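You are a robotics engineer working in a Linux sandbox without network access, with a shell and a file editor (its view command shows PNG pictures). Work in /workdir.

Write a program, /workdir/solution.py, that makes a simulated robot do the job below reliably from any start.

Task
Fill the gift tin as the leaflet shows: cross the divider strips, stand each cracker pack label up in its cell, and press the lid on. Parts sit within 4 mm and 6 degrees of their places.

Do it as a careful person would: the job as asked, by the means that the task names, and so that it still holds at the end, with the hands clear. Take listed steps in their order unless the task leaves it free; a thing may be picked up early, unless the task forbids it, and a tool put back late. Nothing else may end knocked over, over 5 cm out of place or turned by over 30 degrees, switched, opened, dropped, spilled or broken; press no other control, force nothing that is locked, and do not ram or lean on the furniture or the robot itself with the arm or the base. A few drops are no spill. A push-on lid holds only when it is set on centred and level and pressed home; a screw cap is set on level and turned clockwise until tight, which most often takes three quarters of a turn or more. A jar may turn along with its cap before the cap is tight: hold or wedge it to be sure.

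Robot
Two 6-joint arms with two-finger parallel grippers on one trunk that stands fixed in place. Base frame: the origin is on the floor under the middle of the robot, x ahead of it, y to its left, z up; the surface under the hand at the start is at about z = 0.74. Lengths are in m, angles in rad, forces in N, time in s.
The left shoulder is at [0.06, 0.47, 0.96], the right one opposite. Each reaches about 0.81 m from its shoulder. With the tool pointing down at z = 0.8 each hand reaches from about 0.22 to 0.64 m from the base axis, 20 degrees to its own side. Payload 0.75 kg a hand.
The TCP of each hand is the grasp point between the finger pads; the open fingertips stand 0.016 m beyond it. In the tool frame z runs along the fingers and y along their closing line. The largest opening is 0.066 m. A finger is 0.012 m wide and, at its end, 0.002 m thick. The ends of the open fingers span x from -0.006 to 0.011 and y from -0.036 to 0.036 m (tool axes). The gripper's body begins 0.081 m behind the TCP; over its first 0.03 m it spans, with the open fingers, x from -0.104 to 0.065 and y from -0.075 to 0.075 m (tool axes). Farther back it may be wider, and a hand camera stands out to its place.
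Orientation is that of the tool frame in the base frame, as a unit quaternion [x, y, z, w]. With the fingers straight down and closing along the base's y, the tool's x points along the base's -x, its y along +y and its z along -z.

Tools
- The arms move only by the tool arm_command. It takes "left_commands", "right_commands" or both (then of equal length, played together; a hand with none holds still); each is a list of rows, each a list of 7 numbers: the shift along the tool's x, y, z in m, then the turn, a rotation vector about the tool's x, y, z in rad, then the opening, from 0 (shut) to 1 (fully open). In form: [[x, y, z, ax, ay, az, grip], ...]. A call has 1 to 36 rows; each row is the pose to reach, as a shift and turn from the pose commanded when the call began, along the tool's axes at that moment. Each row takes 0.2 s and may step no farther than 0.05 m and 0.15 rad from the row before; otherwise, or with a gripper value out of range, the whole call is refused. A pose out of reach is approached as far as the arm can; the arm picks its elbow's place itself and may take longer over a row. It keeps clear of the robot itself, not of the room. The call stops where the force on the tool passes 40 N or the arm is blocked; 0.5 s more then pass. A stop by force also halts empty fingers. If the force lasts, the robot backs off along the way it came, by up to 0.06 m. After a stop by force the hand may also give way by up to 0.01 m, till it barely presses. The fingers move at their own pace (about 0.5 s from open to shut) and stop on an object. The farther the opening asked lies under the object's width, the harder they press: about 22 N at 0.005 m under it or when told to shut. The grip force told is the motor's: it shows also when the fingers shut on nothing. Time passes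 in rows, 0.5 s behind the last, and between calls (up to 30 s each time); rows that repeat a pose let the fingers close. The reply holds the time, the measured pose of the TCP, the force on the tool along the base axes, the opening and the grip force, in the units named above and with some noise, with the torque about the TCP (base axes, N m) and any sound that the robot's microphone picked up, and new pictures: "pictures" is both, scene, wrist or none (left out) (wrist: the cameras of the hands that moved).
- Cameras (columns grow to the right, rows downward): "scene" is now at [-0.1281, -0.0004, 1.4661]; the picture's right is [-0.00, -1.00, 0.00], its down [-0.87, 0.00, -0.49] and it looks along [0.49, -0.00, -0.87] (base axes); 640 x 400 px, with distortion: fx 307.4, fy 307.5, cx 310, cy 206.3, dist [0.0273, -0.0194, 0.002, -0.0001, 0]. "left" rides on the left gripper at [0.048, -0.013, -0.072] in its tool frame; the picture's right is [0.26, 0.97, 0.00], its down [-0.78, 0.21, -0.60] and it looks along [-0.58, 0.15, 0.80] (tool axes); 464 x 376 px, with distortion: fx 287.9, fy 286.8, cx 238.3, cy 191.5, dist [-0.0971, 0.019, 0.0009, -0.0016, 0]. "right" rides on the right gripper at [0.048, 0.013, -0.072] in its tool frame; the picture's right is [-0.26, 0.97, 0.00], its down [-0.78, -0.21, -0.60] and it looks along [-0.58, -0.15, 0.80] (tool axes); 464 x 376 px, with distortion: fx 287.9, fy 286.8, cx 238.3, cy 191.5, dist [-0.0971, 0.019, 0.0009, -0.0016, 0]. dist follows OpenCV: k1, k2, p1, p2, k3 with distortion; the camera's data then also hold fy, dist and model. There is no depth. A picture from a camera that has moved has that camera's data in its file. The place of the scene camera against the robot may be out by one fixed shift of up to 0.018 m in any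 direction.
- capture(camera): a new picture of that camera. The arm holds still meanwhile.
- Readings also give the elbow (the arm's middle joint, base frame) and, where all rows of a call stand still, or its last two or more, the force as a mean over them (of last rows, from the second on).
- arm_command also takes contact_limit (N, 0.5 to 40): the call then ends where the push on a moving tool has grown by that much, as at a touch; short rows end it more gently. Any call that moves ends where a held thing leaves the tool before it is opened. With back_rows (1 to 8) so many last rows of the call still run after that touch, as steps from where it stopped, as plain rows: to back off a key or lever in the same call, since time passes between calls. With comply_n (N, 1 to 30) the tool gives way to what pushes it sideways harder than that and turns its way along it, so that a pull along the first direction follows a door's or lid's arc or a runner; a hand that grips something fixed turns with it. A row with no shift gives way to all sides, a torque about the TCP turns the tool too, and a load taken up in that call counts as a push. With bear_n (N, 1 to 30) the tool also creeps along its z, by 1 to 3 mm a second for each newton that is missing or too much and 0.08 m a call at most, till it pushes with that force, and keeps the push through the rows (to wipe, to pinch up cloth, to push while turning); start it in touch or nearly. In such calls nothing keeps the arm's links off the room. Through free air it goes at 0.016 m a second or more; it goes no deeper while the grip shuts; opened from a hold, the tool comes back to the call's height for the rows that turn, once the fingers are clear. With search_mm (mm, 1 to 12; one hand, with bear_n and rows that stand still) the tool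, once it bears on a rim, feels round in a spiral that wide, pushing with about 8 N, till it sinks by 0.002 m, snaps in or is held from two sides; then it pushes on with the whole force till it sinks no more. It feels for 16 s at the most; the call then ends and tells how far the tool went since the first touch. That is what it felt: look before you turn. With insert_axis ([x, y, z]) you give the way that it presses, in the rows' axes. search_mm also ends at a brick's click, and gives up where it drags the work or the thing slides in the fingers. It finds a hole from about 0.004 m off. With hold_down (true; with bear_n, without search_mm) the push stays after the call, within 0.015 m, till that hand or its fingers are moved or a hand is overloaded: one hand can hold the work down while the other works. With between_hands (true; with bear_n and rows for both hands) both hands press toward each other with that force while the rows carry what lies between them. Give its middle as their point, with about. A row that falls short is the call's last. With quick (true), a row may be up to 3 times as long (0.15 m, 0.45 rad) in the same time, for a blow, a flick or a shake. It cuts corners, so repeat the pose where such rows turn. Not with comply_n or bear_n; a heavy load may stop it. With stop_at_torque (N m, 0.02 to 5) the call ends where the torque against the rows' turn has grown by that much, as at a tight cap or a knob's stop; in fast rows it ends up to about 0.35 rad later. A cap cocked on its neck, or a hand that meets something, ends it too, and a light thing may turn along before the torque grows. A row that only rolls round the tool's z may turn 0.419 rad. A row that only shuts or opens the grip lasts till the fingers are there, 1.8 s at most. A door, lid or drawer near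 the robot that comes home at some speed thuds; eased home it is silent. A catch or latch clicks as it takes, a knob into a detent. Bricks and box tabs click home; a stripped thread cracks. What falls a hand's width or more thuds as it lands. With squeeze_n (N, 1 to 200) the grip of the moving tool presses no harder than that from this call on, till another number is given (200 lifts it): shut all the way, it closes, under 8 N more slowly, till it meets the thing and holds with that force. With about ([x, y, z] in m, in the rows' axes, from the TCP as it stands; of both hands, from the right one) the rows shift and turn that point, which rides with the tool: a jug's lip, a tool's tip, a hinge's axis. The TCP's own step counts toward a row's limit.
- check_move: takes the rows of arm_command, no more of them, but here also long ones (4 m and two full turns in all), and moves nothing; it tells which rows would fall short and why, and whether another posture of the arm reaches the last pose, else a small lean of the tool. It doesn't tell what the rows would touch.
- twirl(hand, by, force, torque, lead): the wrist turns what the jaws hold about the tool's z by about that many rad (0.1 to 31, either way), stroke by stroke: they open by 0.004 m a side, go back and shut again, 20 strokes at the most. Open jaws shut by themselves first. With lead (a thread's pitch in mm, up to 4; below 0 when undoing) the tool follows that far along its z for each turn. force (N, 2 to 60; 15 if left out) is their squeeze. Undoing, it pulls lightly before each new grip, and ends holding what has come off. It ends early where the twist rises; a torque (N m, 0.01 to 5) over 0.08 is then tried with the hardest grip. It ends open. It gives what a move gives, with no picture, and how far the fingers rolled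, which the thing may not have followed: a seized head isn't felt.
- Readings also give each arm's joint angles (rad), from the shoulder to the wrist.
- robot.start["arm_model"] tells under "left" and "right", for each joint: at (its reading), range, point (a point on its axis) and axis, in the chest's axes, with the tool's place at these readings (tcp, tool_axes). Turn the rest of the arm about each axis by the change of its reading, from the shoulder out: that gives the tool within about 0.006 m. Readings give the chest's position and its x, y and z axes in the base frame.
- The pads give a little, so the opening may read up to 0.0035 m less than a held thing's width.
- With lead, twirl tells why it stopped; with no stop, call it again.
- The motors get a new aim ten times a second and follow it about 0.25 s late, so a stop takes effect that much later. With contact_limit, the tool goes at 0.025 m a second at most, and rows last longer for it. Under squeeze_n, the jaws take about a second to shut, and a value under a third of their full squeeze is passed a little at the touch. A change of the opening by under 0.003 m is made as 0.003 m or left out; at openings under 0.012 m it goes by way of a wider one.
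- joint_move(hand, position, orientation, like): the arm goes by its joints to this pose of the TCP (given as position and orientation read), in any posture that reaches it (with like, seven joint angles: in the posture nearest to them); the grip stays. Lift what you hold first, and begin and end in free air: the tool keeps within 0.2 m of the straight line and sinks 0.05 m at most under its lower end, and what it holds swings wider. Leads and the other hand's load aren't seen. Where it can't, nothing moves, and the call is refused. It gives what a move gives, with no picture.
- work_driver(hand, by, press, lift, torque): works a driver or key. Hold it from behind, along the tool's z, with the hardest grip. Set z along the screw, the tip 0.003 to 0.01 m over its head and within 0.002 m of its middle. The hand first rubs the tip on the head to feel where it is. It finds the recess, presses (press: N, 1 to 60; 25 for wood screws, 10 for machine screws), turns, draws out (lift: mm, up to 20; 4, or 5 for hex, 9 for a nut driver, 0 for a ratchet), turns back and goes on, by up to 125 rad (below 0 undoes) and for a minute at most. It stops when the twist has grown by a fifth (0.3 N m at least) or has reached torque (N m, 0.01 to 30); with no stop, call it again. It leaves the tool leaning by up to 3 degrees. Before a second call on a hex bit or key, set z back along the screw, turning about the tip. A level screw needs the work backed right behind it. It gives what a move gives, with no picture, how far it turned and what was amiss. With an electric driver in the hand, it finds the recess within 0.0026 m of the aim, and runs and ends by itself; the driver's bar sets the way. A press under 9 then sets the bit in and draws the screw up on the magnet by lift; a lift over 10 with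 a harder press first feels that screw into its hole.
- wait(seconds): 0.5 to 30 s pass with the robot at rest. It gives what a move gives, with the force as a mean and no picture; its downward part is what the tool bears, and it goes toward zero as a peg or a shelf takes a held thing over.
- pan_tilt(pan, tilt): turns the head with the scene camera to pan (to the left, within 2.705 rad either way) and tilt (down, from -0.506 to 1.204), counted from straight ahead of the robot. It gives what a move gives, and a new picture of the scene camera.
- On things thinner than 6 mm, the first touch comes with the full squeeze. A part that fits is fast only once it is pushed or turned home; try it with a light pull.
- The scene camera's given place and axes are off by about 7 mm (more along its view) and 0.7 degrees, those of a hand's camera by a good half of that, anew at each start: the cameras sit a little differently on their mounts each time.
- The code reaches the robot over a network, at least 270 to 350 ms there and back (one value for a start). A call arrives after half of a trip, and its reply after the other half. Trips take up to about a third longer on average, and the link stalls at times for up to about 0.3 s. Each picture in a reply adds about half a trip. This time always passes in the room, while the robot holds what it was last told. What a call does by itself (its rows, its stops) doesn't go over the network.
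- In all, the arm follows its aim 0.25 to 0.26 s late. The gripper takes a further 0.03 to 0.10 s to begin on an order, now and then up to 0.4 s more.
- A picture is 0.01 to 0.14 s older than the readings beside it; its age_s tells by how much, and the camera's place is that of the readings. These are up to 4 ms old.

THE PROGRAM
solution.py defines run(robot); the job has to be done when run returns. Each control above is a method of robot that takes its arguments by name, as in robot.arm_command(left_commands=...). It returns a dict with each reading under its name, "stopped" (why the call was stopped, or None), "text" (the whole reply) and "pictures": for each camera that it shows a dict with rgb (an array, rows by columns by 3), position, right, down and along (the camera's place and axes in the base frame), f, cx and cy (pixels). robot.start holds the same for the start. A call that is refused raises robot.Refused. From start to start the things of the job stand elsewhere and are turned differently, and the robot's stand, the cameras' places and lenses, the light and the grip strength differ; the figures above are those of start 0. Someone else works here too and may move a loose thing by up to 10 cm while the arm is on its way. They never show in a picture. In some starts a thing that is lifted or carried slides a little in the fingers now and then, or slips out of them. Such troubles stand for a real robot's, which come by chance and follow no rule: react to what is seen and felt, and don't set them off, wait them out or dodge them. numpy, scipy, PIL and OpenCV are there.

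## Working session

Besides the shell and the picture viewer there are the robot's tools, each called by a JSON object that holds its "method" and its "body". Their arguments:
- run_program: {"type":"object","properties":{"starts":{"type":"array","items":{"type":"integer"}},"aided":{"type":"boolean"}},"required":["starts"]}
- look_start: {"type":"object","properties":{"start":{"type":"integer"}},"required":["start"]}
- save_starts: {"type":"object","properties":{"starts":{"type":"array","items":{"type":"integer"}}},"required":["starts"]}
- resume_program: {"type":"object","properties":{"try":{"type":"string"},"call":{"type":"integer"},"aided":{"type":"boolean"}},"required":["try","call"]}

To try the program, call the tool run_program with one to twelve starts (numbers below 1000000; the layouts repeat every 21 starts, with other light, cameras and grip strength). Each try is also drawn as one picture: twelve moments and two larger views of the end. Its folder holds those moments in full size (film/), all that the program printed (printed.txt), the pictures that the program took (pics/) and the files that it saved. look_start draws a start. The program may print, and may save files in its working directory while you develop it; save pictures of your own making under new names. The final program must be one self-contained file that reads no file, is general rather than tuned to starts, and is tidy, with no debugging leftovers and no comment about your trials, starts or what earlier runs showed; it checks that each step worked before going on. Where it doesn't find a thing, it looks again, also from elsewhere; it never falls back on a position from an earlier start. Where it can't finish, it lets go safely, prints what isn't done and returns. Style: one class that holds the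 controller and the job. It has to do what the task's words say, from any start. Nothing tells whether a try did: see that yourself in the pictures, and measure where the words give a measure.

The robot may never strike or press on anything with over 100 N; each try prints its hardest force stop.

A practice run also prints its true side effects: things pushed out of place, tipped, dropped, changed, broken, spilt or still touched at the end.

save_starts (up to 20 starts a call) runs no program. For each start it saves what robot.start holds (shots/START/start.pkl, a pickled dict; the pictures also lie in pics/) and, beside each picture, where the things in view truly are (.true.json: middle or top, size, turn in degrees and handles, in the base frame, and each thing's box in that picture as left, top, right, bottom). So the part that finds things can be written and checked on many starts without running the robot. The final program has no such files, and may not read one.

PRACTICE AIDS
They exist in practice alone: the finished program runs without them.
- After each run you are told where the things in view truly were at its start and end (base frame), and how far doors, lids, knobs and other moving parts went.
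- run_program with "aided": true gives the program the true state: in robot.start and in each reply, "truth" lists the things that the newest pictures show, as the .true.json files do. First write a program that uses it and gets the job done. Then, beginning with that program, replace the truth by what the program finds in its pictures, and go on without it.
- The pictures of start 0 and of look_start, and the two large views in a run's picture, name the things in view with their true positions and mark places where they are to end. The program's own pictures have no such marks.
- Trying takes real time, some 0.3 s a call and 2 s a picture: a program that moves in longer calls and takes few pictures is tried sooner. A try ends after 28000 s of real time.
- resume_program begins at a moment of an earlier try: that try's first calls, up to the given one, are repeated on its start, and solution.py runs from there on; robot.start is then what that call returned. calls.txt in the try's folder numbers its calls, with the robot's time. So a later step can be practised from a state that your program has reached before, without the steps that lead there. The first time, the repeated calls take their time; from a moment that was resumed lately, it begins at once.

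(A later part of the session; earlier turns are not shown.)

```bash
cd /workdir && ls && wc -l src/*.py && cat mk.sh rs.sh && cat src/a_geometry.py src/b_vision.py
```

```text
dev
mk.sh
pics
rs.sh
runs
shots
solution.py
src
start0
tmp
  201 src/a_geometry.py
  170 src/b_vision.py
  150 src/c_models.py
  111 src/c_survey.py
  335 src/d_core.py
  221 src/e_plan.py
  451 src/f_job.py
   64 src/g_work.py
    4 src/z_run.py
 1707 total
#!/bin/bash
# usage: mk.sh dev/eN.py  (experiment)  |  mk.sh (final)
cd /workdir
if [ -n "$1" ]; then cat src/[a-y]*.py dev/spy.py $1 > solution.py; else cat src/*.py > solution.py; fi
python3 -m py_compile solution.py && rm -rf __pycache__
#!/bin/bash
# rs.sh RUN CALL [experiment]
cd /workdir; (echo "RUN,CALL='$1',$2"; cat ${3:-dev/e12.py}) > tmp/e.py; ./mk.sh tmp/e.py
"""Fills the gift tin: crossed divider strips, nine cracker packs, then the lid."""
from functools import cache
from itertools import product
from types import SimpleNamespace as Record

import cv2
import numpy as np
from numpy.linalg import inv, norm
from scipy.ndimage import gaussian_filter1d
from scipy.optimize import least_squares
from scipy.spatial.transform import Rotation

# The robot. Lengths are in m, angles in rad.
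HANDS = ("left", "right")
SIDE = {"left": -1, "right": 1}
SHOULDER = {"left": np.array([0.06, 0.47, 0.96]), "right": np.array([0.06, -0.47, 0.96])}
UPPER_ARM, FOREARM, HAND, ELBOW_BEND = 0.30594, 0.3, 0.2, 0.1974
LOWEST = np.array([-2.95, -1.7, 0.42, -2.95, -1.79, -2.95])
HIGHEST = np.array([2.95, 1.19, 3.0, 2.95, 2.16, 2.95])
STIFFNESS = np.array([80, 240, 240, 20, 70, 20])
WIDEST = 0.066
X, Y, Z = np.eye(3)


def unit(v):
    return np.asarray(v, float) / norm(v)


def turn(axis, angle=1.0):
    return cv2.Rodrigues(np.asarray(axis, float) * angle)[0]


def frame(rotation=np.eye(3), position=(0, 0, 0)):
    pose = np.eye(4)
    pose[:3, :3], pose[:3, 3] = rotation, position
    return pose


def shift(offset):
    return frame(position=offset)


def twist(vector):
    return frame(turn(vector[3:]), vector[:3])


def untwist(pose):
    return np.r_[pose[:3, 3], Rotation.from_matrix(pose[:3, :3]).as_rotvec()]


def carry(pose, points):
    return np.asarray(points) @ pose[:3, :3].T + pose[:3, 3]


def adjoint(pose):
    """Carries a small twist from the frame `pose` into the frame that it is given in."""
    rotation = pose[:3, :3]
    return np.block([[rotation, np.cross(pose[:3, 3], rotation.T).T], [np.zeros((3, 3)), rotation]])


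def scatter(position, angle):
    """The covariance of a pose with these standard deviations."""
    return np.diag(np.r_[np.broadcast_to(position, 3), np.broadcast_to(angle, 3)] ** 2)


def upright(position, yaw):
    return frame(turn(Z, yaw), position)


def yaw_of(pose):
    return np.arctan2(pose[1, 0], pose[0, 0])


def axes(along, closing):
    """The tool's axes with the fingers pointing `along` and closing as near to `closing` as they can."""
    z = unit(along)
    y = unit(closing - z * (z @ closing))
    return np.column_stack([np.cross(y, z), y, z])


def wrap(angle, period=2 * np.pi):
    return (angle + period / 2) % period - period / 2


def eased(rows):
    """Shares of a way, for about so many even rows, that start and end gently."""
    steps = np.minimum(1, 0.3 * 1.7 ** np.minimum(np.arange(int(rows) + 4), np.arange(int(rows) + 4)[::-1]).clip(0, 5))
    return np.cumsum(steps) / steps.sum()


def links(hand, q):
    """The pose of the tool at joint angles q, with each joint's axis and a point on it."""
    s, shoulder = SIDE[hand], SHOULDER[hand]
    waist = turn(Z, s * q[0])
    elbow = shoulder + UPPER_ARM * waist @ turn(Y, q[1] + ELBOW_BEND)[:, 2]
    forearm = waist @ turn(Y, q[1] + q[2])
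    wrist = elbow + FOREARM * forearm[:, 2]
    rolled = forearm @ turn(Z, s * q[3])
    tool = rolled @ turn(Y, q[4]) @ turn(Z, s * q[5])
    joint_axes = [s * Z, waist[:, 1], waist[:, 1], s * forearm[:, 2], rolled[:, 1], s * tool[:, 2]]
    pivots = [shoulder, shoulder, elbow, wrist, wrist, wrist]
    return frame(tool, wrist + HAND * tool[:, 2]), np.array(joint_axes), np.array(pivots)


def jacobian(hand, q):
    pose, joint_axes, pivots = links(hand, q)
    return np.hstack([np.cross(joint_axes, pose[:3, 3] - pivots), joint_axes]).T


def weight_torques(hand, q):
    """What the arm's own weight loads each joint with, in N m."""
    pose, joint_axes, pivots = links(hand, q)
    masses = [(0.8, (pivots[1] + pivots[2]) / 2, 2), (0.73, (pivots[2] + pivots[3]) / 2, 3),
              (0.85, pivots[3] + 0.09 * pose[:3, 2], 6)]
    torques = np.zeros(6)
    for mass, centre, joints in masses:
        torques[:joints] += (np.cross(centre - pivots, -9.81 * mass * Z) * joint_axes).sum(1)[:joints]
    return torques


def joints_for(hand, pose, near=None):
    """Joint angles that put the tool at `pose`, with the wrist bent as at `near`; None if out of reach."""
    s = SIDE[hand]
    wrist = pose[:3, 3] - HAND * pose[:3, 2] - SHOULDER[hand]
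    span = norm(wrist)
    if not 0.15 < span < UPPER_ARM + FOREARM:
        return None
    heading = np.arctan2(wrist[1], wrist[0])
    bend = np.pi - np.arccos((UPPER_ARM ** 2 + FOREARM ** 2 - span ** 2) / (2 * UPPER_ARM * FOREARM))
    raised = np.arctan2(norm(wrist[:2]), wrist[2]) - np.arccos(
        (UPPER_ARM ** 2 + span ** 2 - FOREARM ** 2) / (2 * UPPER_ARM * span))
    rest = (turn(Z, heading) @ turn(Y, raised + bend)).T @ pose[:3, :3]
    roll, pitch = np.arctan2(rest[1, 2], rest[0, 2]), np.arccos(np.clip(rest[2, 2], -1, 1))
    if abs(wrap(roll - (0 if near is None else s * near[3]))) > np.pi / 2:
        roll, pitch = wrap(roll + np.pi), -pitch
    rest = (turn(Z, roll) @ turn(Y, pitch)).T @ rest
    return np.array([s * heading, raised - ELBOW_BEND, bend + ELBOW_BEND, s * roll, pitch,
                     s * np.arctan2(rest[1, 0], rest[0, 0])])


def within_limits(q, margin=0.0):
    return q is not None and bool(np.all((q >= LOWEST + margin) & (q <= HIGHEST - margin)))


def camera_mount(hand):
    """Where the hand's camera is built to sit, in the tool frame."""
    s = SIDE[hand]
    along = unit([-0.576, -0.153 * s, 0.803])
    down = unit(np.cross(along, [-0.2566 * s, 0.9665, 0]))
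    return frame(np.column_stack([np.cross(down, along), down, along]), [0.0483, 0.0129 * s, -0.0724])


def hand_parts(opening):
    """Points on the outside of the fingers, the rail, the camera, the motor and the wrist, in the tool frame."""
    fingers = []
    for back in (0, 0.003, 0.006, 0.009, 0.012, 0.016, 0.02, 0.025, 0.031, 0.038, 0.046, 0.055, 0.065):
        near, far = 0.008 + 0.24 * back, -0.003 - 0.34 * back
        fingers += [[x, side * (opening / 2 + y), 0.016 - back] for x in (far, (far + near) / 2, near)
                    for y in (0, 0.0025 + 0.41 * back) for side in (1, -1)]
    blocks = [((-0.03, 0, 0.03), np.linspace(-0.075, 0.075, 7), (-0.075, -0.105)),
              ((0.045, 0.066), (-0.03, 0, 0.03), (-0.066, -0.095)),
              ((-0.06, -0.082, -0.104), (-0.022, 0.022), (-0.083, -0.13)),
              ((-0.04, 0, 0.04), (-0.04, 0, 0.04), (-0.14, -0.18, -0.22))]
    return [np.array(fingers)] + [np.array(list(product(*block))) for block in blocks]


@cache
def hand_points(opening):
    return np.vstack(hand_parts(opening))


def pinch(pose, lean):
    """The tool's pose that pinches the origin of `pose` from above, across its y, the fingers leaning toward its x."""
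    return pose @ frame(turn(Y, -lean) @ axes(-Z, Y)) @ shift([-0.0025, 0, -0.011])


def raised(pose, height):
    return shift(height * Z) @ pose


def hover(pose):
    """Where the tool waits and looks before it goes down to `pose`."""
    return shift(0.045 * Z - 0.04 * pose[:3, 2]) @ pose


def between(start, end, shares):
    """Poses on the straight line from `start` to `end`."""
    change = untwist(inv(start) @ end)
    return [start @ twist(change * share) for share in shares]


def strain(joints):
    """How awkward these joint angles are: near a limit, or with the wrist nearly straight."""
    q = np.atleast_2d(joints)
    room = np.minimum(q - LOWEST, HIGHEST - q).min()
    return 2 * max(0, 0.2 - room) + 2 * max(0, 0.4 - np.abs(q[:, 4]).min())


def require(condition, setback):
    if not condition:
        raise RuntimeError(setback)


def view_of(picture):
    stated = np.column_stack([picture["right"], picture["down"], picture["along"]])
    return Record(rgb=picture["rgb"].astype(np.float32), dist=np.array(picture["dist"], float),
                  focal=np.array([picture["f"], picture["fy"]]), centre=np.array([picture["cx"], picture["cy"]]),
                  stated=frame(Rotation.from_matrix(stated).as_matrix(), picture["position"]), hidden=[])


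def project(view, points):
    """The pixels of points given in the camera's frame."""
    depth = np.maximum(points[..., 2], 1e-3)
    x, y = points[..., 0] / depth, points[..., 1] / depth
    k1, k2, p1, p2, k3 = view.dist
    r = np.minimum(x * x + y * y, 2.0)
    gain = 1 + r * (k1 + r * (k2 + r * k3))
    return np.stack([x * gain + 2 * p1 * x * y + p2 * (r + 2 * x * x),
                     y * gain + 2 * p2 * x * y + p1 * (r + 2 * y * y)], -1) * view.focal + view.centre


def rays(view, pixels):
    target = np.asarray(pixels, float)
    found = np.concatenate([(target - view.centre) / view.focal, np.ones_like(target[..., :1])], -1)
    for _ in range(6):
        found[..., :2] += (target - project(view, found)) / view.focal
    return found


def sample(image, pixels):
    grid = np.asarray(pixels, np.float32)
    flat = grid.reshape(-1, grid.shape[-2], 2)
    found = cv2.remap(image, flat, None, cv2.INTER_LINEAR, borderMode=cv2.BORDER_REPLICATE)
    return found.reshape(grid.shape[:-1] + image.shape[2:])


def in_sight(view, points, margin=4):
    """Which points (camera frame) lie in the picture and are not hidden."""
    pixels = project(view, points)
    size = np.array(view.rgb.shape[1::-1])
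    seen = np.all((pixels > margin) & (pixels < size - 1 - margin), -1) & (points[..., 2] > 0.01)
    directions = points / norm(points, axis=-1, keepdims=True)
    for wedge in view.hidden:
        seen &= ~np.all(directions @ wedge.T > -margin / view.focal[0], -1)
    return seen


def shadow(points):
    """The planes through the camera that bound what these points (camera frame) hide."""
    flat = points[:, :2] / np.maximum(points[:, 2:], 0.01)
    corners = cv2.convexHull(flat.astype(np.float32))[:, 0]
    corners = np.column_stack([corners, np.ones(len(corners))])
    planes = np.cross(corners, np.roll(corners, 1, 0))
    return planes / norm(planes, axis=1, keepdims=True) * np.sign(planes @ corners.mean(0))[:, None]


def edge(start, end, toward, contrast, line=False, spacing=0.007):
    """Points of a straight edge: a step up in `contrast` on the `toward` side, or a thin line that stands out in it."""
    start, end = np.asarray(start, float), np.asarray(end, float)
    count = max(2, int(round(norm(end - start) / spacing)))
    points = start + np.outer((np.arange(count) + 0.5) / count, end - start)
    return np.hstack([points, np.tile(np.r_[unit(end - start), unit(toward), contrast, line], (count, 1))])


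def ring(radius, contrast, count):
    """Points of a level circle with a step up in `contrast` on its outside."""
    out = np.array([turn(Z, angle) @ X for angle in np.arange(count) * 2 * np.pi / count])
    return np.hstack([radius * out, np.cross(Z, out), out, np.tile(np.r_[contrast, 0], (count, 1))])


def moved(pose, edges):
    found = edges.copy()
    found[:, :9] = (edges[:, :9].reshape(-1, 3, 3) @ pose[:3, :3].T).reshape(-1, 9)
    found[:, :3] += pose[:3, 3]
    return found


def profiles(view, pose, model, reach):
    """How well the picture answers each visible model point at half-pixel offsets across its edge."""
    edges = model(inv(pose)[:3, 3])
    edges = edges[in_sight(view, carry(pose, edges[:, :3]))]
    if len(edges) < 6:
        return None
    placed = moved(pose, edges)
    points = placed[:, :3]
    pixels = project(view, points)
    tangent = project(view, points + 1e-4 * placed[:, 3:6]) - pixels
    normal = tangent[:, ::-1] * [1, -1] / norm(tangent, axis=1, keepdims=True)
    normal *= np.where(((project(view, points + 1e-4 * placed[:, 6:9]) - pixels) * normal).sum(1) < 0, -1, 1)[:, None]
    offsets = np.arange(-reach - 4, reach + 4.1, 0.5)
    across = pixels[:, None] + offsets[None, :, None] * normal[:, None]
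    shade = (sample(view.rgb, across) * edges[:, None, 9:12]).sum(2)
    step = 6 * gaussian_filter1d(shade, 2, order=1, mode="nearest")
    line = -24 * gaussian_filter1d(shade, 2.4, order=2, mode="nearest")
    line -= 0.5 * np.abs(np.roll(shade, 6, 1) - np.roll(shade, -6, 1))
    answer = np.where(edges[:, 12:] > 0, line, step)
    answer[~in_sight(view, rays(view, across[:, ::4]), 3).repeat(4, 1)[:, :len(offsets)]] = 0
    slopes = [((project(view, carry(pose @ twist(1e-5 * e), edges[:, :3])) - pixels) * normal).sum(1) / 1e-5
              for e in np.eye(6)]
    sharp = np.where(edges[:, 12:] > 0, -24 * gaussian_filter1d(shade, 2.4, order=2, mode="nearest"), step)
    return Record(edges=edges, answer=answer[:, 8:-8], sharp=sharp[:, 8:-8], slopes=np.array(slopes).T, reach=reach)


def best_draws(found, spread, count=3):
    """Searches the whole spread for the pose changes that bring most model points onto answers."""
    random = np.random.default_rng(0)
    root = np.linalg.cholesky(spread + 1e-14 * np.eye(6))
    rows = np.arange(len(found.edges))
    merit = np.tanh(np.maximum(found.answer, 0) / 25).astype(np.float32)

    def scores(draws, width):
        table = np.pad(cv2.blur(cv2.dilate(merit, np.ones((1, width))), (width, 1)), ((0, 0), (1, 1)))
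        table -= 0.7 * table.mean(1, keepdims=True)
        cells = np.rint(2 * (draws @ (found.slopes @ root).T + found.reach) + 1).astype(int)
        return table[rows, np.clip(cells, 0, table.shape[1] - 1)].sum(1) - 0.4 * (draws ** 2).sum(1)

    gains = found.slopes @ root
    jitter = np.linalg.cholesky(inv(gains.T @ gains / len(rows) + 40 * np.eye(6)))
    draws = random.normal(size=(12000, 6)) * 1.2
    seeds = []
    for draw in draws[np.argsort(-scores(draws, 11))[:400]]:
        if len(seeds) < 24 and all(np.sqrt(np.mean((gains @ (draw - seed)) ** 2)) > 4 for seed in seeds):
            seeds.append(draw)
    seeds = np.array(seeds)
    for width, size in ((11, 1.5), (9, 1.2), (7, 1.0), (5, 0.7), (5, 0.5), (3, 0.3)):
        draws = seeds[:, None] + size * random.normal(size=(len(seeds), 120, 6)) @ jitter.T
        draws[:, 0] = seeds
        marks = scores(draws.reshape(-1, 6), width).reshape(len(seeds), -1)
        seeds = draws[np.arange(len(seeds)), marks.argmax(1)]
    chosen = []
    for seed in seeds[np.argsort(-marks.max(1))]:
        if all(np.sqrt(np.mean((gains @ (seed - other)) ** 2)) > 2 for other in chosen):
            chosen.append(seed)
    return [root @ seed for seed in chosen[:count]]


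def snap(view, pose, model, guess, spread, reaches=(8, 5, 3, 2)):
    """Pulls the model from `pose` onto the nearest edges; `guess` and `spread` are what was known before."""
    prior = inv(spread + 1e-14 * np.eye(6))
    for reach in reaches:
        found = profiles(view, pose, model, reach)
        if found is None:
            return None
        rows, nearness = np.arange(len(found.edges)), np.exp(-np.linspace(-1, 1, found.answer.shape[1]) ** 2)
        peak = np.clip((found.answer * nearness).argmax(1), 2, found.answer.shape[1] - 3)
        peak += np.array([found.sharp[rows, peak + k] for k in (-1, 0, 1)]).argmax(0) - 1
        before, top, after = (found.sharp[rows, peak + k] for k in (-1, 0, 1))
        clear = (found.answer[rows, peak] > 7) & (top >= np.maximum(before, after))
        gaps = (peak + 0.5 * (before - after) / np.minimum(before - 2 * top + after, -1e-6)) / 2 - reach
        change, away = np.zeros(6), untwist(inv(guess) @ pose)
        for width in np.geomspace(reach, max(0.35, reach / 8), 6):
            weights = clear / (1 + ((gaps - found.slopes @ change) / width) ** 2) ** 2
            information = found.slopes.T @ (found.slopes * weights[:, None]) / 0.5 ** 2
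            change = np.linalg.solve(information + prior, found.slopes.T @ (weights * gaps) / 0.5 ** 2 - prior @ away)
        pose = pose @ twist(change)
    hits = clear & (np.abs(gaps - found.slopes @ change) < 1.0)
    away = untwist(inv(guess) @ pose)
    return Record(pose=pose, information=information, hits=hits, edges=found.edges, share=hits.mean(),
                  merit=hits.sum() - 0.3 * (~hits).sum() - 0.4 * away @ prior @ away,
                  misses=(gaps - found.slopes @ change))


def fit_model(view, guess, model, spread):
    """The pose (camera frame) at which the model's edges lie best on the picture, searched around `guess`."""
    found = profiles(view, guess, model, 2)
    if found is None:
        return None
    reach = int(np.clip(3 * np.sqrt(((found.slopes @ spread) * found.slopes).sum(1).max()), 6, 70))
    starts = [guess @ twist(change) for change in best_draws(profiles(view, guess, model, reach), spread)]
    fits = [snap(view, start, model, guess, spread) for start in starts]
    return max(filter(None, fits), key=lambda fit: fit.merit, default=None)
```

```bash
cd /workdir && cat src/c_models.py src/c_survey.py
```

```text
# The things of the job.
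TABLE = 0.74
TIN_OUTER, TIN_INNER, TIN_HEIGHT, TIN_FLOOR = 0.08875, 0.08675, 0.064, 0.004
LID_HALF, LID_HEIGHT, LID_BORDER, LID_SEATED = 0.093, 0.017, 0.078, 0.068
QUARTERS = [frame(turn(Z, k * np.pi / 2)) for k in range(4)]
BRIGHT, WARM, PALE = np.array([[0.5, 0.4, 0.1], [0.7, 0.3, -0.6], [-0.3, 0, 1.1]])
FINGER = np.array([[15.28, 17.29, -20], [7.83, 2.46, 16], [6.5, 0, 16.5], [-2.17, 0, 16.5], [-18.38, 4.38, -30]]) / 1000
SEAM = [0.08525, 0.0063]


def finger_edges(opening):
    """The outline of both fingers as their own camera sees it, in the tool frame."""
    found = []
    for side in (1, -1):
        p = (FINGER + [0, opening / 2, 0]) * [1, side, 1]
        found += [edge(p[1] + 0.06 * (p[0] - p[1]), p[0], X, BRIGHT, spacing=0.002),
                  edge(p[2] - 0.002 * X, p[3] + 0.002 * X, Z, BRIGHT, spacing=0.001),
                  edge(p[3] + 0.06 * (p[4] - p[3]), p[4], -X, BRIGHT, spacing=0.0025)]
    return np.vstack(found)


def finger_wedges(mount, opening):
    """For each finger, the planes through the camera that bound it."""
    wedges = []
    for side in (1, -1):
        p = carry(inv(mount), (FINGER + [0, opening / 2, 0]) * [1, side, 1])
        planes = np.cross(p[:-1], p[1:])
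        wedges.append(planes / norm(planes, axis=1, keepdims=True) * np.sign(planes @ p.mean(0))[:, None])
    return wedges


TIN_OUTLINE = np.array([quarter[:3, :3] @ [TIN_OUTER, y * TIN_OUTER, 0] for quarter in QUARTERS for y in np.linspace(-1, 1, 25)])


def lid_edges(eye):
    """The lid's edges that show from `eye`; its frame lies in the middle of its top."""
    found = []
    for quarter in QUARTERS:
        drop = -LID_HEIGHT if eye @ quarter[:3, 0] > LID_HALF else 0
        found += [moved(quarter, edge([LID_BORDER, -0.076, 0], [LID_BORDER, 0.076, 0], X, WARM, True)),
                  moved(quarter, edge([LID_HALF, -0.084, drop], [LID_HALF, 0.084, drop], X, BRIGHT, spacing=0.014))]
    return np.vstack(found)


STRIP_HALF, STRIP_HEIGHT, RACK_PITCH, RACK_TOP = 0.086, 0.034, 0.034, 0.042


def rack_edges(eye, strips=range(4)):
    """The top edges of the strips that stand in the rack; its frame lies on the table, x along the strips."""
    found = []
    for k in strips:
        y = (1.5 - k) * RACK_PITCH
        found.append(edge([-0.08, y, RACK_TOP], [0.08, y, RACK_TOP], Y, BRIGHT, True))
        for end in (-1, 1):
            found.append(edge([end * STRIP_HALF, y, 0.016], [end * STRIP_HALF, y, 0.036], -end * X, np.array([1.2, -0.6, 0.3])))
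    return np.vstack(found)


def strip_edges(eye):
    """The outline of a strip against a darker ground; its frame lies in the middle of its top edge."""
    side = 0.001 * np.sign(eye[1])
    found = [edge([-0.08, y, z], [0.08, y, z], toward, BRIGHT, spacing=0.005)
             for y, z, toward in ((-side, 0, -Z), (side, -STRIP_HEIGHT, Z))]
    found += [edge([end * STRIP_HALF, 0, -0.005], [end * STRIP_HALF, 0, -0.029], -end * X, BRIGHT, spacing=0.002)
              for end in (-1, 1)]
    return np.vstack(found)


CELL = 0.0586
BETWEEN_STRIPS = ((-0.08, -0.038), (-0.021, 0.021), (0.038, 0.08))
SEATS = [QUARTERS[int(k < 2)] @ shift([0, (-1) ** k * CELL / 2, TIN_FLOOR + STRIP_HEIGHT]) for k in range(4)]
CELLS = {"shrimp": [(0, 0)], "seaweed": [(1, 0), (0, 1), (0, -1), (-1, 0)], "soy": [(1, 1), (1, -1), (-1, 1), (-1, -1)]}
PACK_RADIUS, PACK_HEIGHT, LABEL_RADIUS, PATCH_RADIUS = 0.0245, 0.054, 0.0103, 0.0203


def open_to_view(points, eye, seated, cells):
    """Which points in the tin show from `eye`, past its walls, its strips and the packs in these cells."""
    def at_height(height):
        return points + (eye - points) * np.maximum(height - points[:, 2:], 0) / (eye[2] - points[:, 2:])

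    seen = np.abs(at_height(TIN_HEIGHT)[:, :2]).max(1) < TIN_INNER - 0.002
    for seat in SEATS[:seated]:
        low, high = (carry(inv(seat), at_height(height))[:, 1] for height in (0, seat[2, 3] + 0.002))
        seen &= (low * high > 0) & (np.minimum(abs(low), abs(high)) > 0.003)
    for cell, height in product(cells, np.linspace(0, TIN_FLOOR + PACK_HEIGHT, 5)):
        seen &= norm(at_height(height)[:, :2] - np.multiply(cell, CELL), axis=1) > PACK_RADIUS + 0.002
    return seen


def tin_edges(eye, seated=0, cells=()):
    """The tin's edges that show from `eye`; its frame lies in the middle of its underside."""
    outer, inner, end, spacing = [], [], 0.082, np.clip(0.025 * norm(eye), 0.004, 0.007)
    for quarter in QUARTERS:
        def across(x, z, *kind, span=(-end, end)):
            return moved(quarter, edge([x, span[0], z], [x, span[1], z], *kind, spacing=spacing))

        beyond = eye @ quarter[:3, 0]
        if beyond < TIN_INNER - 0.012:
            outer.append(across((TIN_INNER + TIN_OUTER) / 2, TIN_HEIGHT, X, -BRIGHT, True))
        elif beyond > TIN_OUTER + 0.012:
            outer += [across(TIN_INNER, TIN_HEIGHT, -X, WARM), across(TIN_OUTER, 0.001, X, BRIGHT)]
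        else:
            outer.append(across(TIN_OUTER, TIN_HEIGHT * (beyond < TIN_OUTER), X, BRIGHT))
        inner += [across(*SEAM, X, -BRIGHT, True, span=span) for span in BETWEEN_STRIPS]
    inner = np.vstack(inner)
    return np.vstack([*outer, inner[open_to_view(inner[:, :3], eye, seated, cells)]])


def seat_edges(eye, seat, cells=()):
    """The far top edge of the strip in this seat, in the tin's frame."""
    side = np.sign(carry(inv(SEATS[seat]), eye)[1])
    top = np.vstack([moved(SEATS[seat], edge([start, -0.001 * side, 0], [stop, -0.001 * side, 0], side * Y, PALE, spacing=0.004))
                     for start, stop in BETWEEN_STRIPS])
    return top[open_to_view(top[:, :3], eye, 0, cells)]


# Colours as multiples of the table's.
GREEN = np.array([140, 157, 140], np.float32)
FLAVOURS = {"shrimp": (1.55, 1.08, 1.2), "seaweed": (0.67, 0.9, 0.61), "soy": (1.03, 0.6, 0.46)}
PRINT, LABEL, CRACKER = (1.22, 1.03, 1.05), (1.58, 1.37, 1.42), (1.35, 1.0, 0.76)


def pack_edges(flavour):
    """The rings on a pack's top; its frame lies in their middle."""
    rings = np.vstack([ring(LABEL_RADIUS, unit(np.subtract(FLAVOURS[flavour], LABEL)), 24),
                       ring(PATCH_RADIUS, unit(np.subtract(CRACKER, FLAVOURS[flavour])), 48)])
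    return lambda eye: rings


def box_points(half_x, half_y, height):
    return np.array(list(product((-half_x, 0, half_x), (-half_y, 0, half_y), (0, -height))))


SHAPES = {"strip": box_points(STRIP_HALF, 0.001, STRIP_HEIGHT), "lid": box_points(LID_HALF, LID_HALF, LID_HEIGHT),
          "pack": np.vstack([ring(PACK_RADIUS, Z, 12)[:, :3] - depth * Z for depth in (0, PACK_HEIGHT)])}


def lid_hold(slant, flip, pitch):
    """The tool's pose (lid's frame) at the edge on its x, one finger on the top, the other 7 mm in under the skirt."""
    along, up = turn(Y, -pitch) @ -X, turn(Y, -pitch) @ Z
    gap = LID_HEIGHT / np.cos(pitch) + 0.007 * np.tan(pitch)
    return upright([LID_HALF, 0, -LID_HEIGHT], slant) @ frame(axes(along, flip * up), up * gap / 2 - 0.009 * along)


def lid_hooked(quarter, slope, overshoot=0.0, height=0.0):
    """The lid's pose (tin's frame) with the side at `quarter` lifted and the far side down over the rim."""
    hinge = shift([-TIN_OUTER - overshoot, 0, TIN_HEIGHT + 0.003 + height])
    return QUARTERS[quarter] @ hinge @ frame(turn(Y, -slope)) @ shift([TIN_OUTER, 0, 0])


SHADES = {"table": (0.93, 0.93, 0.93), "navy": (0.4, 0.42, 0.66), "gold": (1.16, 0.94, 0.76), "card": (1.2, 1.03, 1.11),
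          "wood": (0.85, 0.6, 0.45), "dark": (0.4, 0.35, 0.38), "leaf": (0.6, 0.8, 0.55)}


def tints(view):
    """The picture in multiples of the table's colour."""
    pixels = view.rgb[::3, ::3].reshape(-1, 3)
    red, green, blue = pixels.T
    table = pixels[(green > 1.04 * red) & (green < 1.35 * red) & (blue > 0.8 * green) & (blue < green) & (green > 70)]
    return view.rgb / (np.median(table, 0) if len(table) > 300 else GREEN)


def whiteness(view):
    """The view with pale card made bright and all that is coloured made dark."""
    colours = tints(view) * GREEN
    white = 2 * colours.min(2, keepdims=True) - colours.max(2, keepdims=True)
    return Record(**{**vars(view), "rgb": white.repeat(3, 2)})


def level_grid(centre, half, cell, height):
    steps = [np.arange(-round(extent / cell), round(extent / cell) + 1) * cell for extent in np.broadcast_to(half, 2)]
    x, y = np.meshgrid(centre[0] + steps[0], centre[1] + steps[1], indexing="ij")
    return np.stack([x, y, np.full_like(x, height)], -1)


def peaks(scores, grid, least, apart):
    """The highest places of a map, best first, each at least `apart` from those before it."""
    scores, found = scores.copy(), []
    while scores.max() > least and len(found) < 12:
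        best = np.unravel_index(scores.argmax(), scores.shape)
        found.append((float(scores[best]), best))
        scores[norm(grid - grid[best], axis=-1) < apart] = -np.inf
    return found


def label_scores(image, flavour, cell, blur):
    """How much each place of a top-down picture looks like the middle of a pack's top."""
    steps = np.arange(-0.03, 0.0301, cell)
    radius = np.hypot(*np.meshgrid(steps, steps))
    rings = np.array([PRINT, LABEL, FLAVOURS[flavour], CRACKER, (1, 1, 1)], np.float32)
    pattern = cv2.GaussianBlur(rings[np.digitize(radius, [0.0048, LABEL_RADIUS, PATCH_RADIUS, 0.0235])], (0, 0), blur / cell)
    mask = (radius < 0.0225).astype(np.float32) / np.sum(radius < 0.0225)
    colour = (pattern * mask[..., None]).sum((0, 1))
    pattern = pattern - colour
    mean = cv2.filter2D(image, -1, mask)
    variance = (cv2.filter2D(image ** 2, -1, mask) - mean ** 2).sum(2)
    match = sum(cv2.filter2D(image[..., c], -1, pattern[..., c] * mask) for c in range(3))
    match /= np.sqrt(np.maximum(variance, 0.01) * (pattern ** 2 * mask[..., None]).sum())
    hue = norm(mean / np.maximum(mean.mean(2, keepdims=True), 0.1) - colour / colour.mean(), axis=2)
    return match - 2 * np.maximum(hue - 0.06, 0)


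def find_packs(view, camera, centre, half, height, least=0.58):
    """The packs whose tops lie at this height, within `half` of `centre`, best first."""
    cell, blur = (0.0015, 0.002) if view.camera == "scene" else (0.001, 0.001)
    grid = level_grid(centre, np.add(half, 0.025), cell, height)
    points = carry(inv(camera), grid)
    image = sample(tints(view), project(view, points))
    scores = np.array([label_scores(image, flavour, cell, blur) for flavour in FLAVOURS])
    best = np.where(in_sight(view, points, 0) & np.all(np.abs(grid - centre)[..., :2] <= half, -1), scores.max(0), -1)
    return [Record(flavour=list(FLAVOURS)[scores[:, i, j].argmax()], top=grid[i, j], score=score)
            for score, (i, j) in peaks(best, grid, least, 0.042)]


def shade_shares(image):
    """For each pixel, how far it belongs to each of the SHADES."""
    def features(colour):
        brightness = np.maximum(colour.mean(-1, keepdims=True), 0.05)
        return np.concatenate([colour / brightness, 0.15 * np.log(brightness)], -1)
    gaps = ((features(image)[..., None, :] - features(np.array(list(SHADES.values()), np.float32))) ** 2).sum(-1)
    weights = np.exp((gaps.min(-1, keepdims=True) - gaps) / 0.004)
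    return weights / weights.sum(-1, keepdims=True)


def square(x, y):
    return np.maximum(np.abs(x), np.abs(y))


# What each thing looks like from the head: (height, where in its own frame, weights of the shades there).
LOOKS = {
    "tin": [(TIN_HEIGHT, lambda x, y: square(x, y) < 0.082, {"gold": 0.4, "card": 0.2, "wood": 0.2, "leaf": 0.2, "navy": -0.6}),
            (0.052, lambda x, y: (abs(x + TIN_OUTER) < 0.003) & (abs(y) < 0.088), {"navy": 0.25}),
            (0.022, lambda x, y: (abs(x + TIN_OUTER) < 0.003) & (abs(y) < 0.088), {"navy": 0.15}),
            (TIN_HEIGHT, lambda x, y: (abs(square(x, y) - 0.099) < 0.006) & (x > -0.08), {"table": 0.2})],
    "lid": [(0.056, lambda x, y: abs(square(x, y) - 0.075) < 0.02, {"navy": 1.0}),
            (0.056, lambda x, y: (abs(square(x, y) - 0.105) < 0.008) & (x > -0.08), {"navy": -0.5})],
    "rack": [(0.01, lambda x, y: (abs(x) < 0.07) & (abs(y) < 0.06), {"wood": 0.9, "card": 0.2, "gold": 0.3}),
             (0.03, lambda x, y: (abs(x) < STRIP_HALF) & (abs(abs(abs(y) - RACK_PITCH) - RACK_PITCH / 2) < 0.003),
              {"card": 0.5, "table": -0.2}),
             (0.0, lambda x, y: abs(np.maximum(abs(x) - 0.105, abs(y) - 0.08)) < 0.008, {"table": 0.2})],
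}
BENCH_MIDDLE, BENCH_HALF = np.array([0.48, -0.02, 0]), np.array([0.31, 0.6])


def outlines(view, camera, thing):
    """Rough poses at which the thing may stand on the table, best first."""
    cell, image = 0.004, shade_shares(tints(view))
    x, y = np.moveaxis(level_grid((0, 0), 0.16, cell, 0)[..., :2], -1, 0)
    yaws = np.arange(-1, 1, 0.05) * np.pi / 2 if thing == "rack" else np.arange(-1, 1, 0.08) * np.pi / 4
    scores = 0
    for height, where, weights in LOOKS[thing]:
        grid = level_grid(BENCH_MIDDLE, BENCH_HALF, cell, TABLE + height)
        shaded = image @ np.array([weights.get(shade, 0) for shade in SHADES], np.float32)
        shaded = sample(shaded, project(view, carry(inv(camera), grid)))
        masks = [where(x * np.cos(yaw) + y * np.sin(yaw), y * np.cos(yaw) - x * np.sin(yaw)) for yaw in yaws]
        scores += np.array([cv2.filter2D(shaded, -1, mask / mask.sum(), borderType=cv2.BORDER_CONSTANT) for mask in masks])
    found = peaks(scores.max(0), grid, max(0.3, 0.75 * scores.max()), 0.03)[:3]
    return [upright([*grid[i, j, :2], TABLE + 0.063 * (thing == "lid")], yaws[scores[:, i, j].argmax()])
            for _, (i, j) in found]
```

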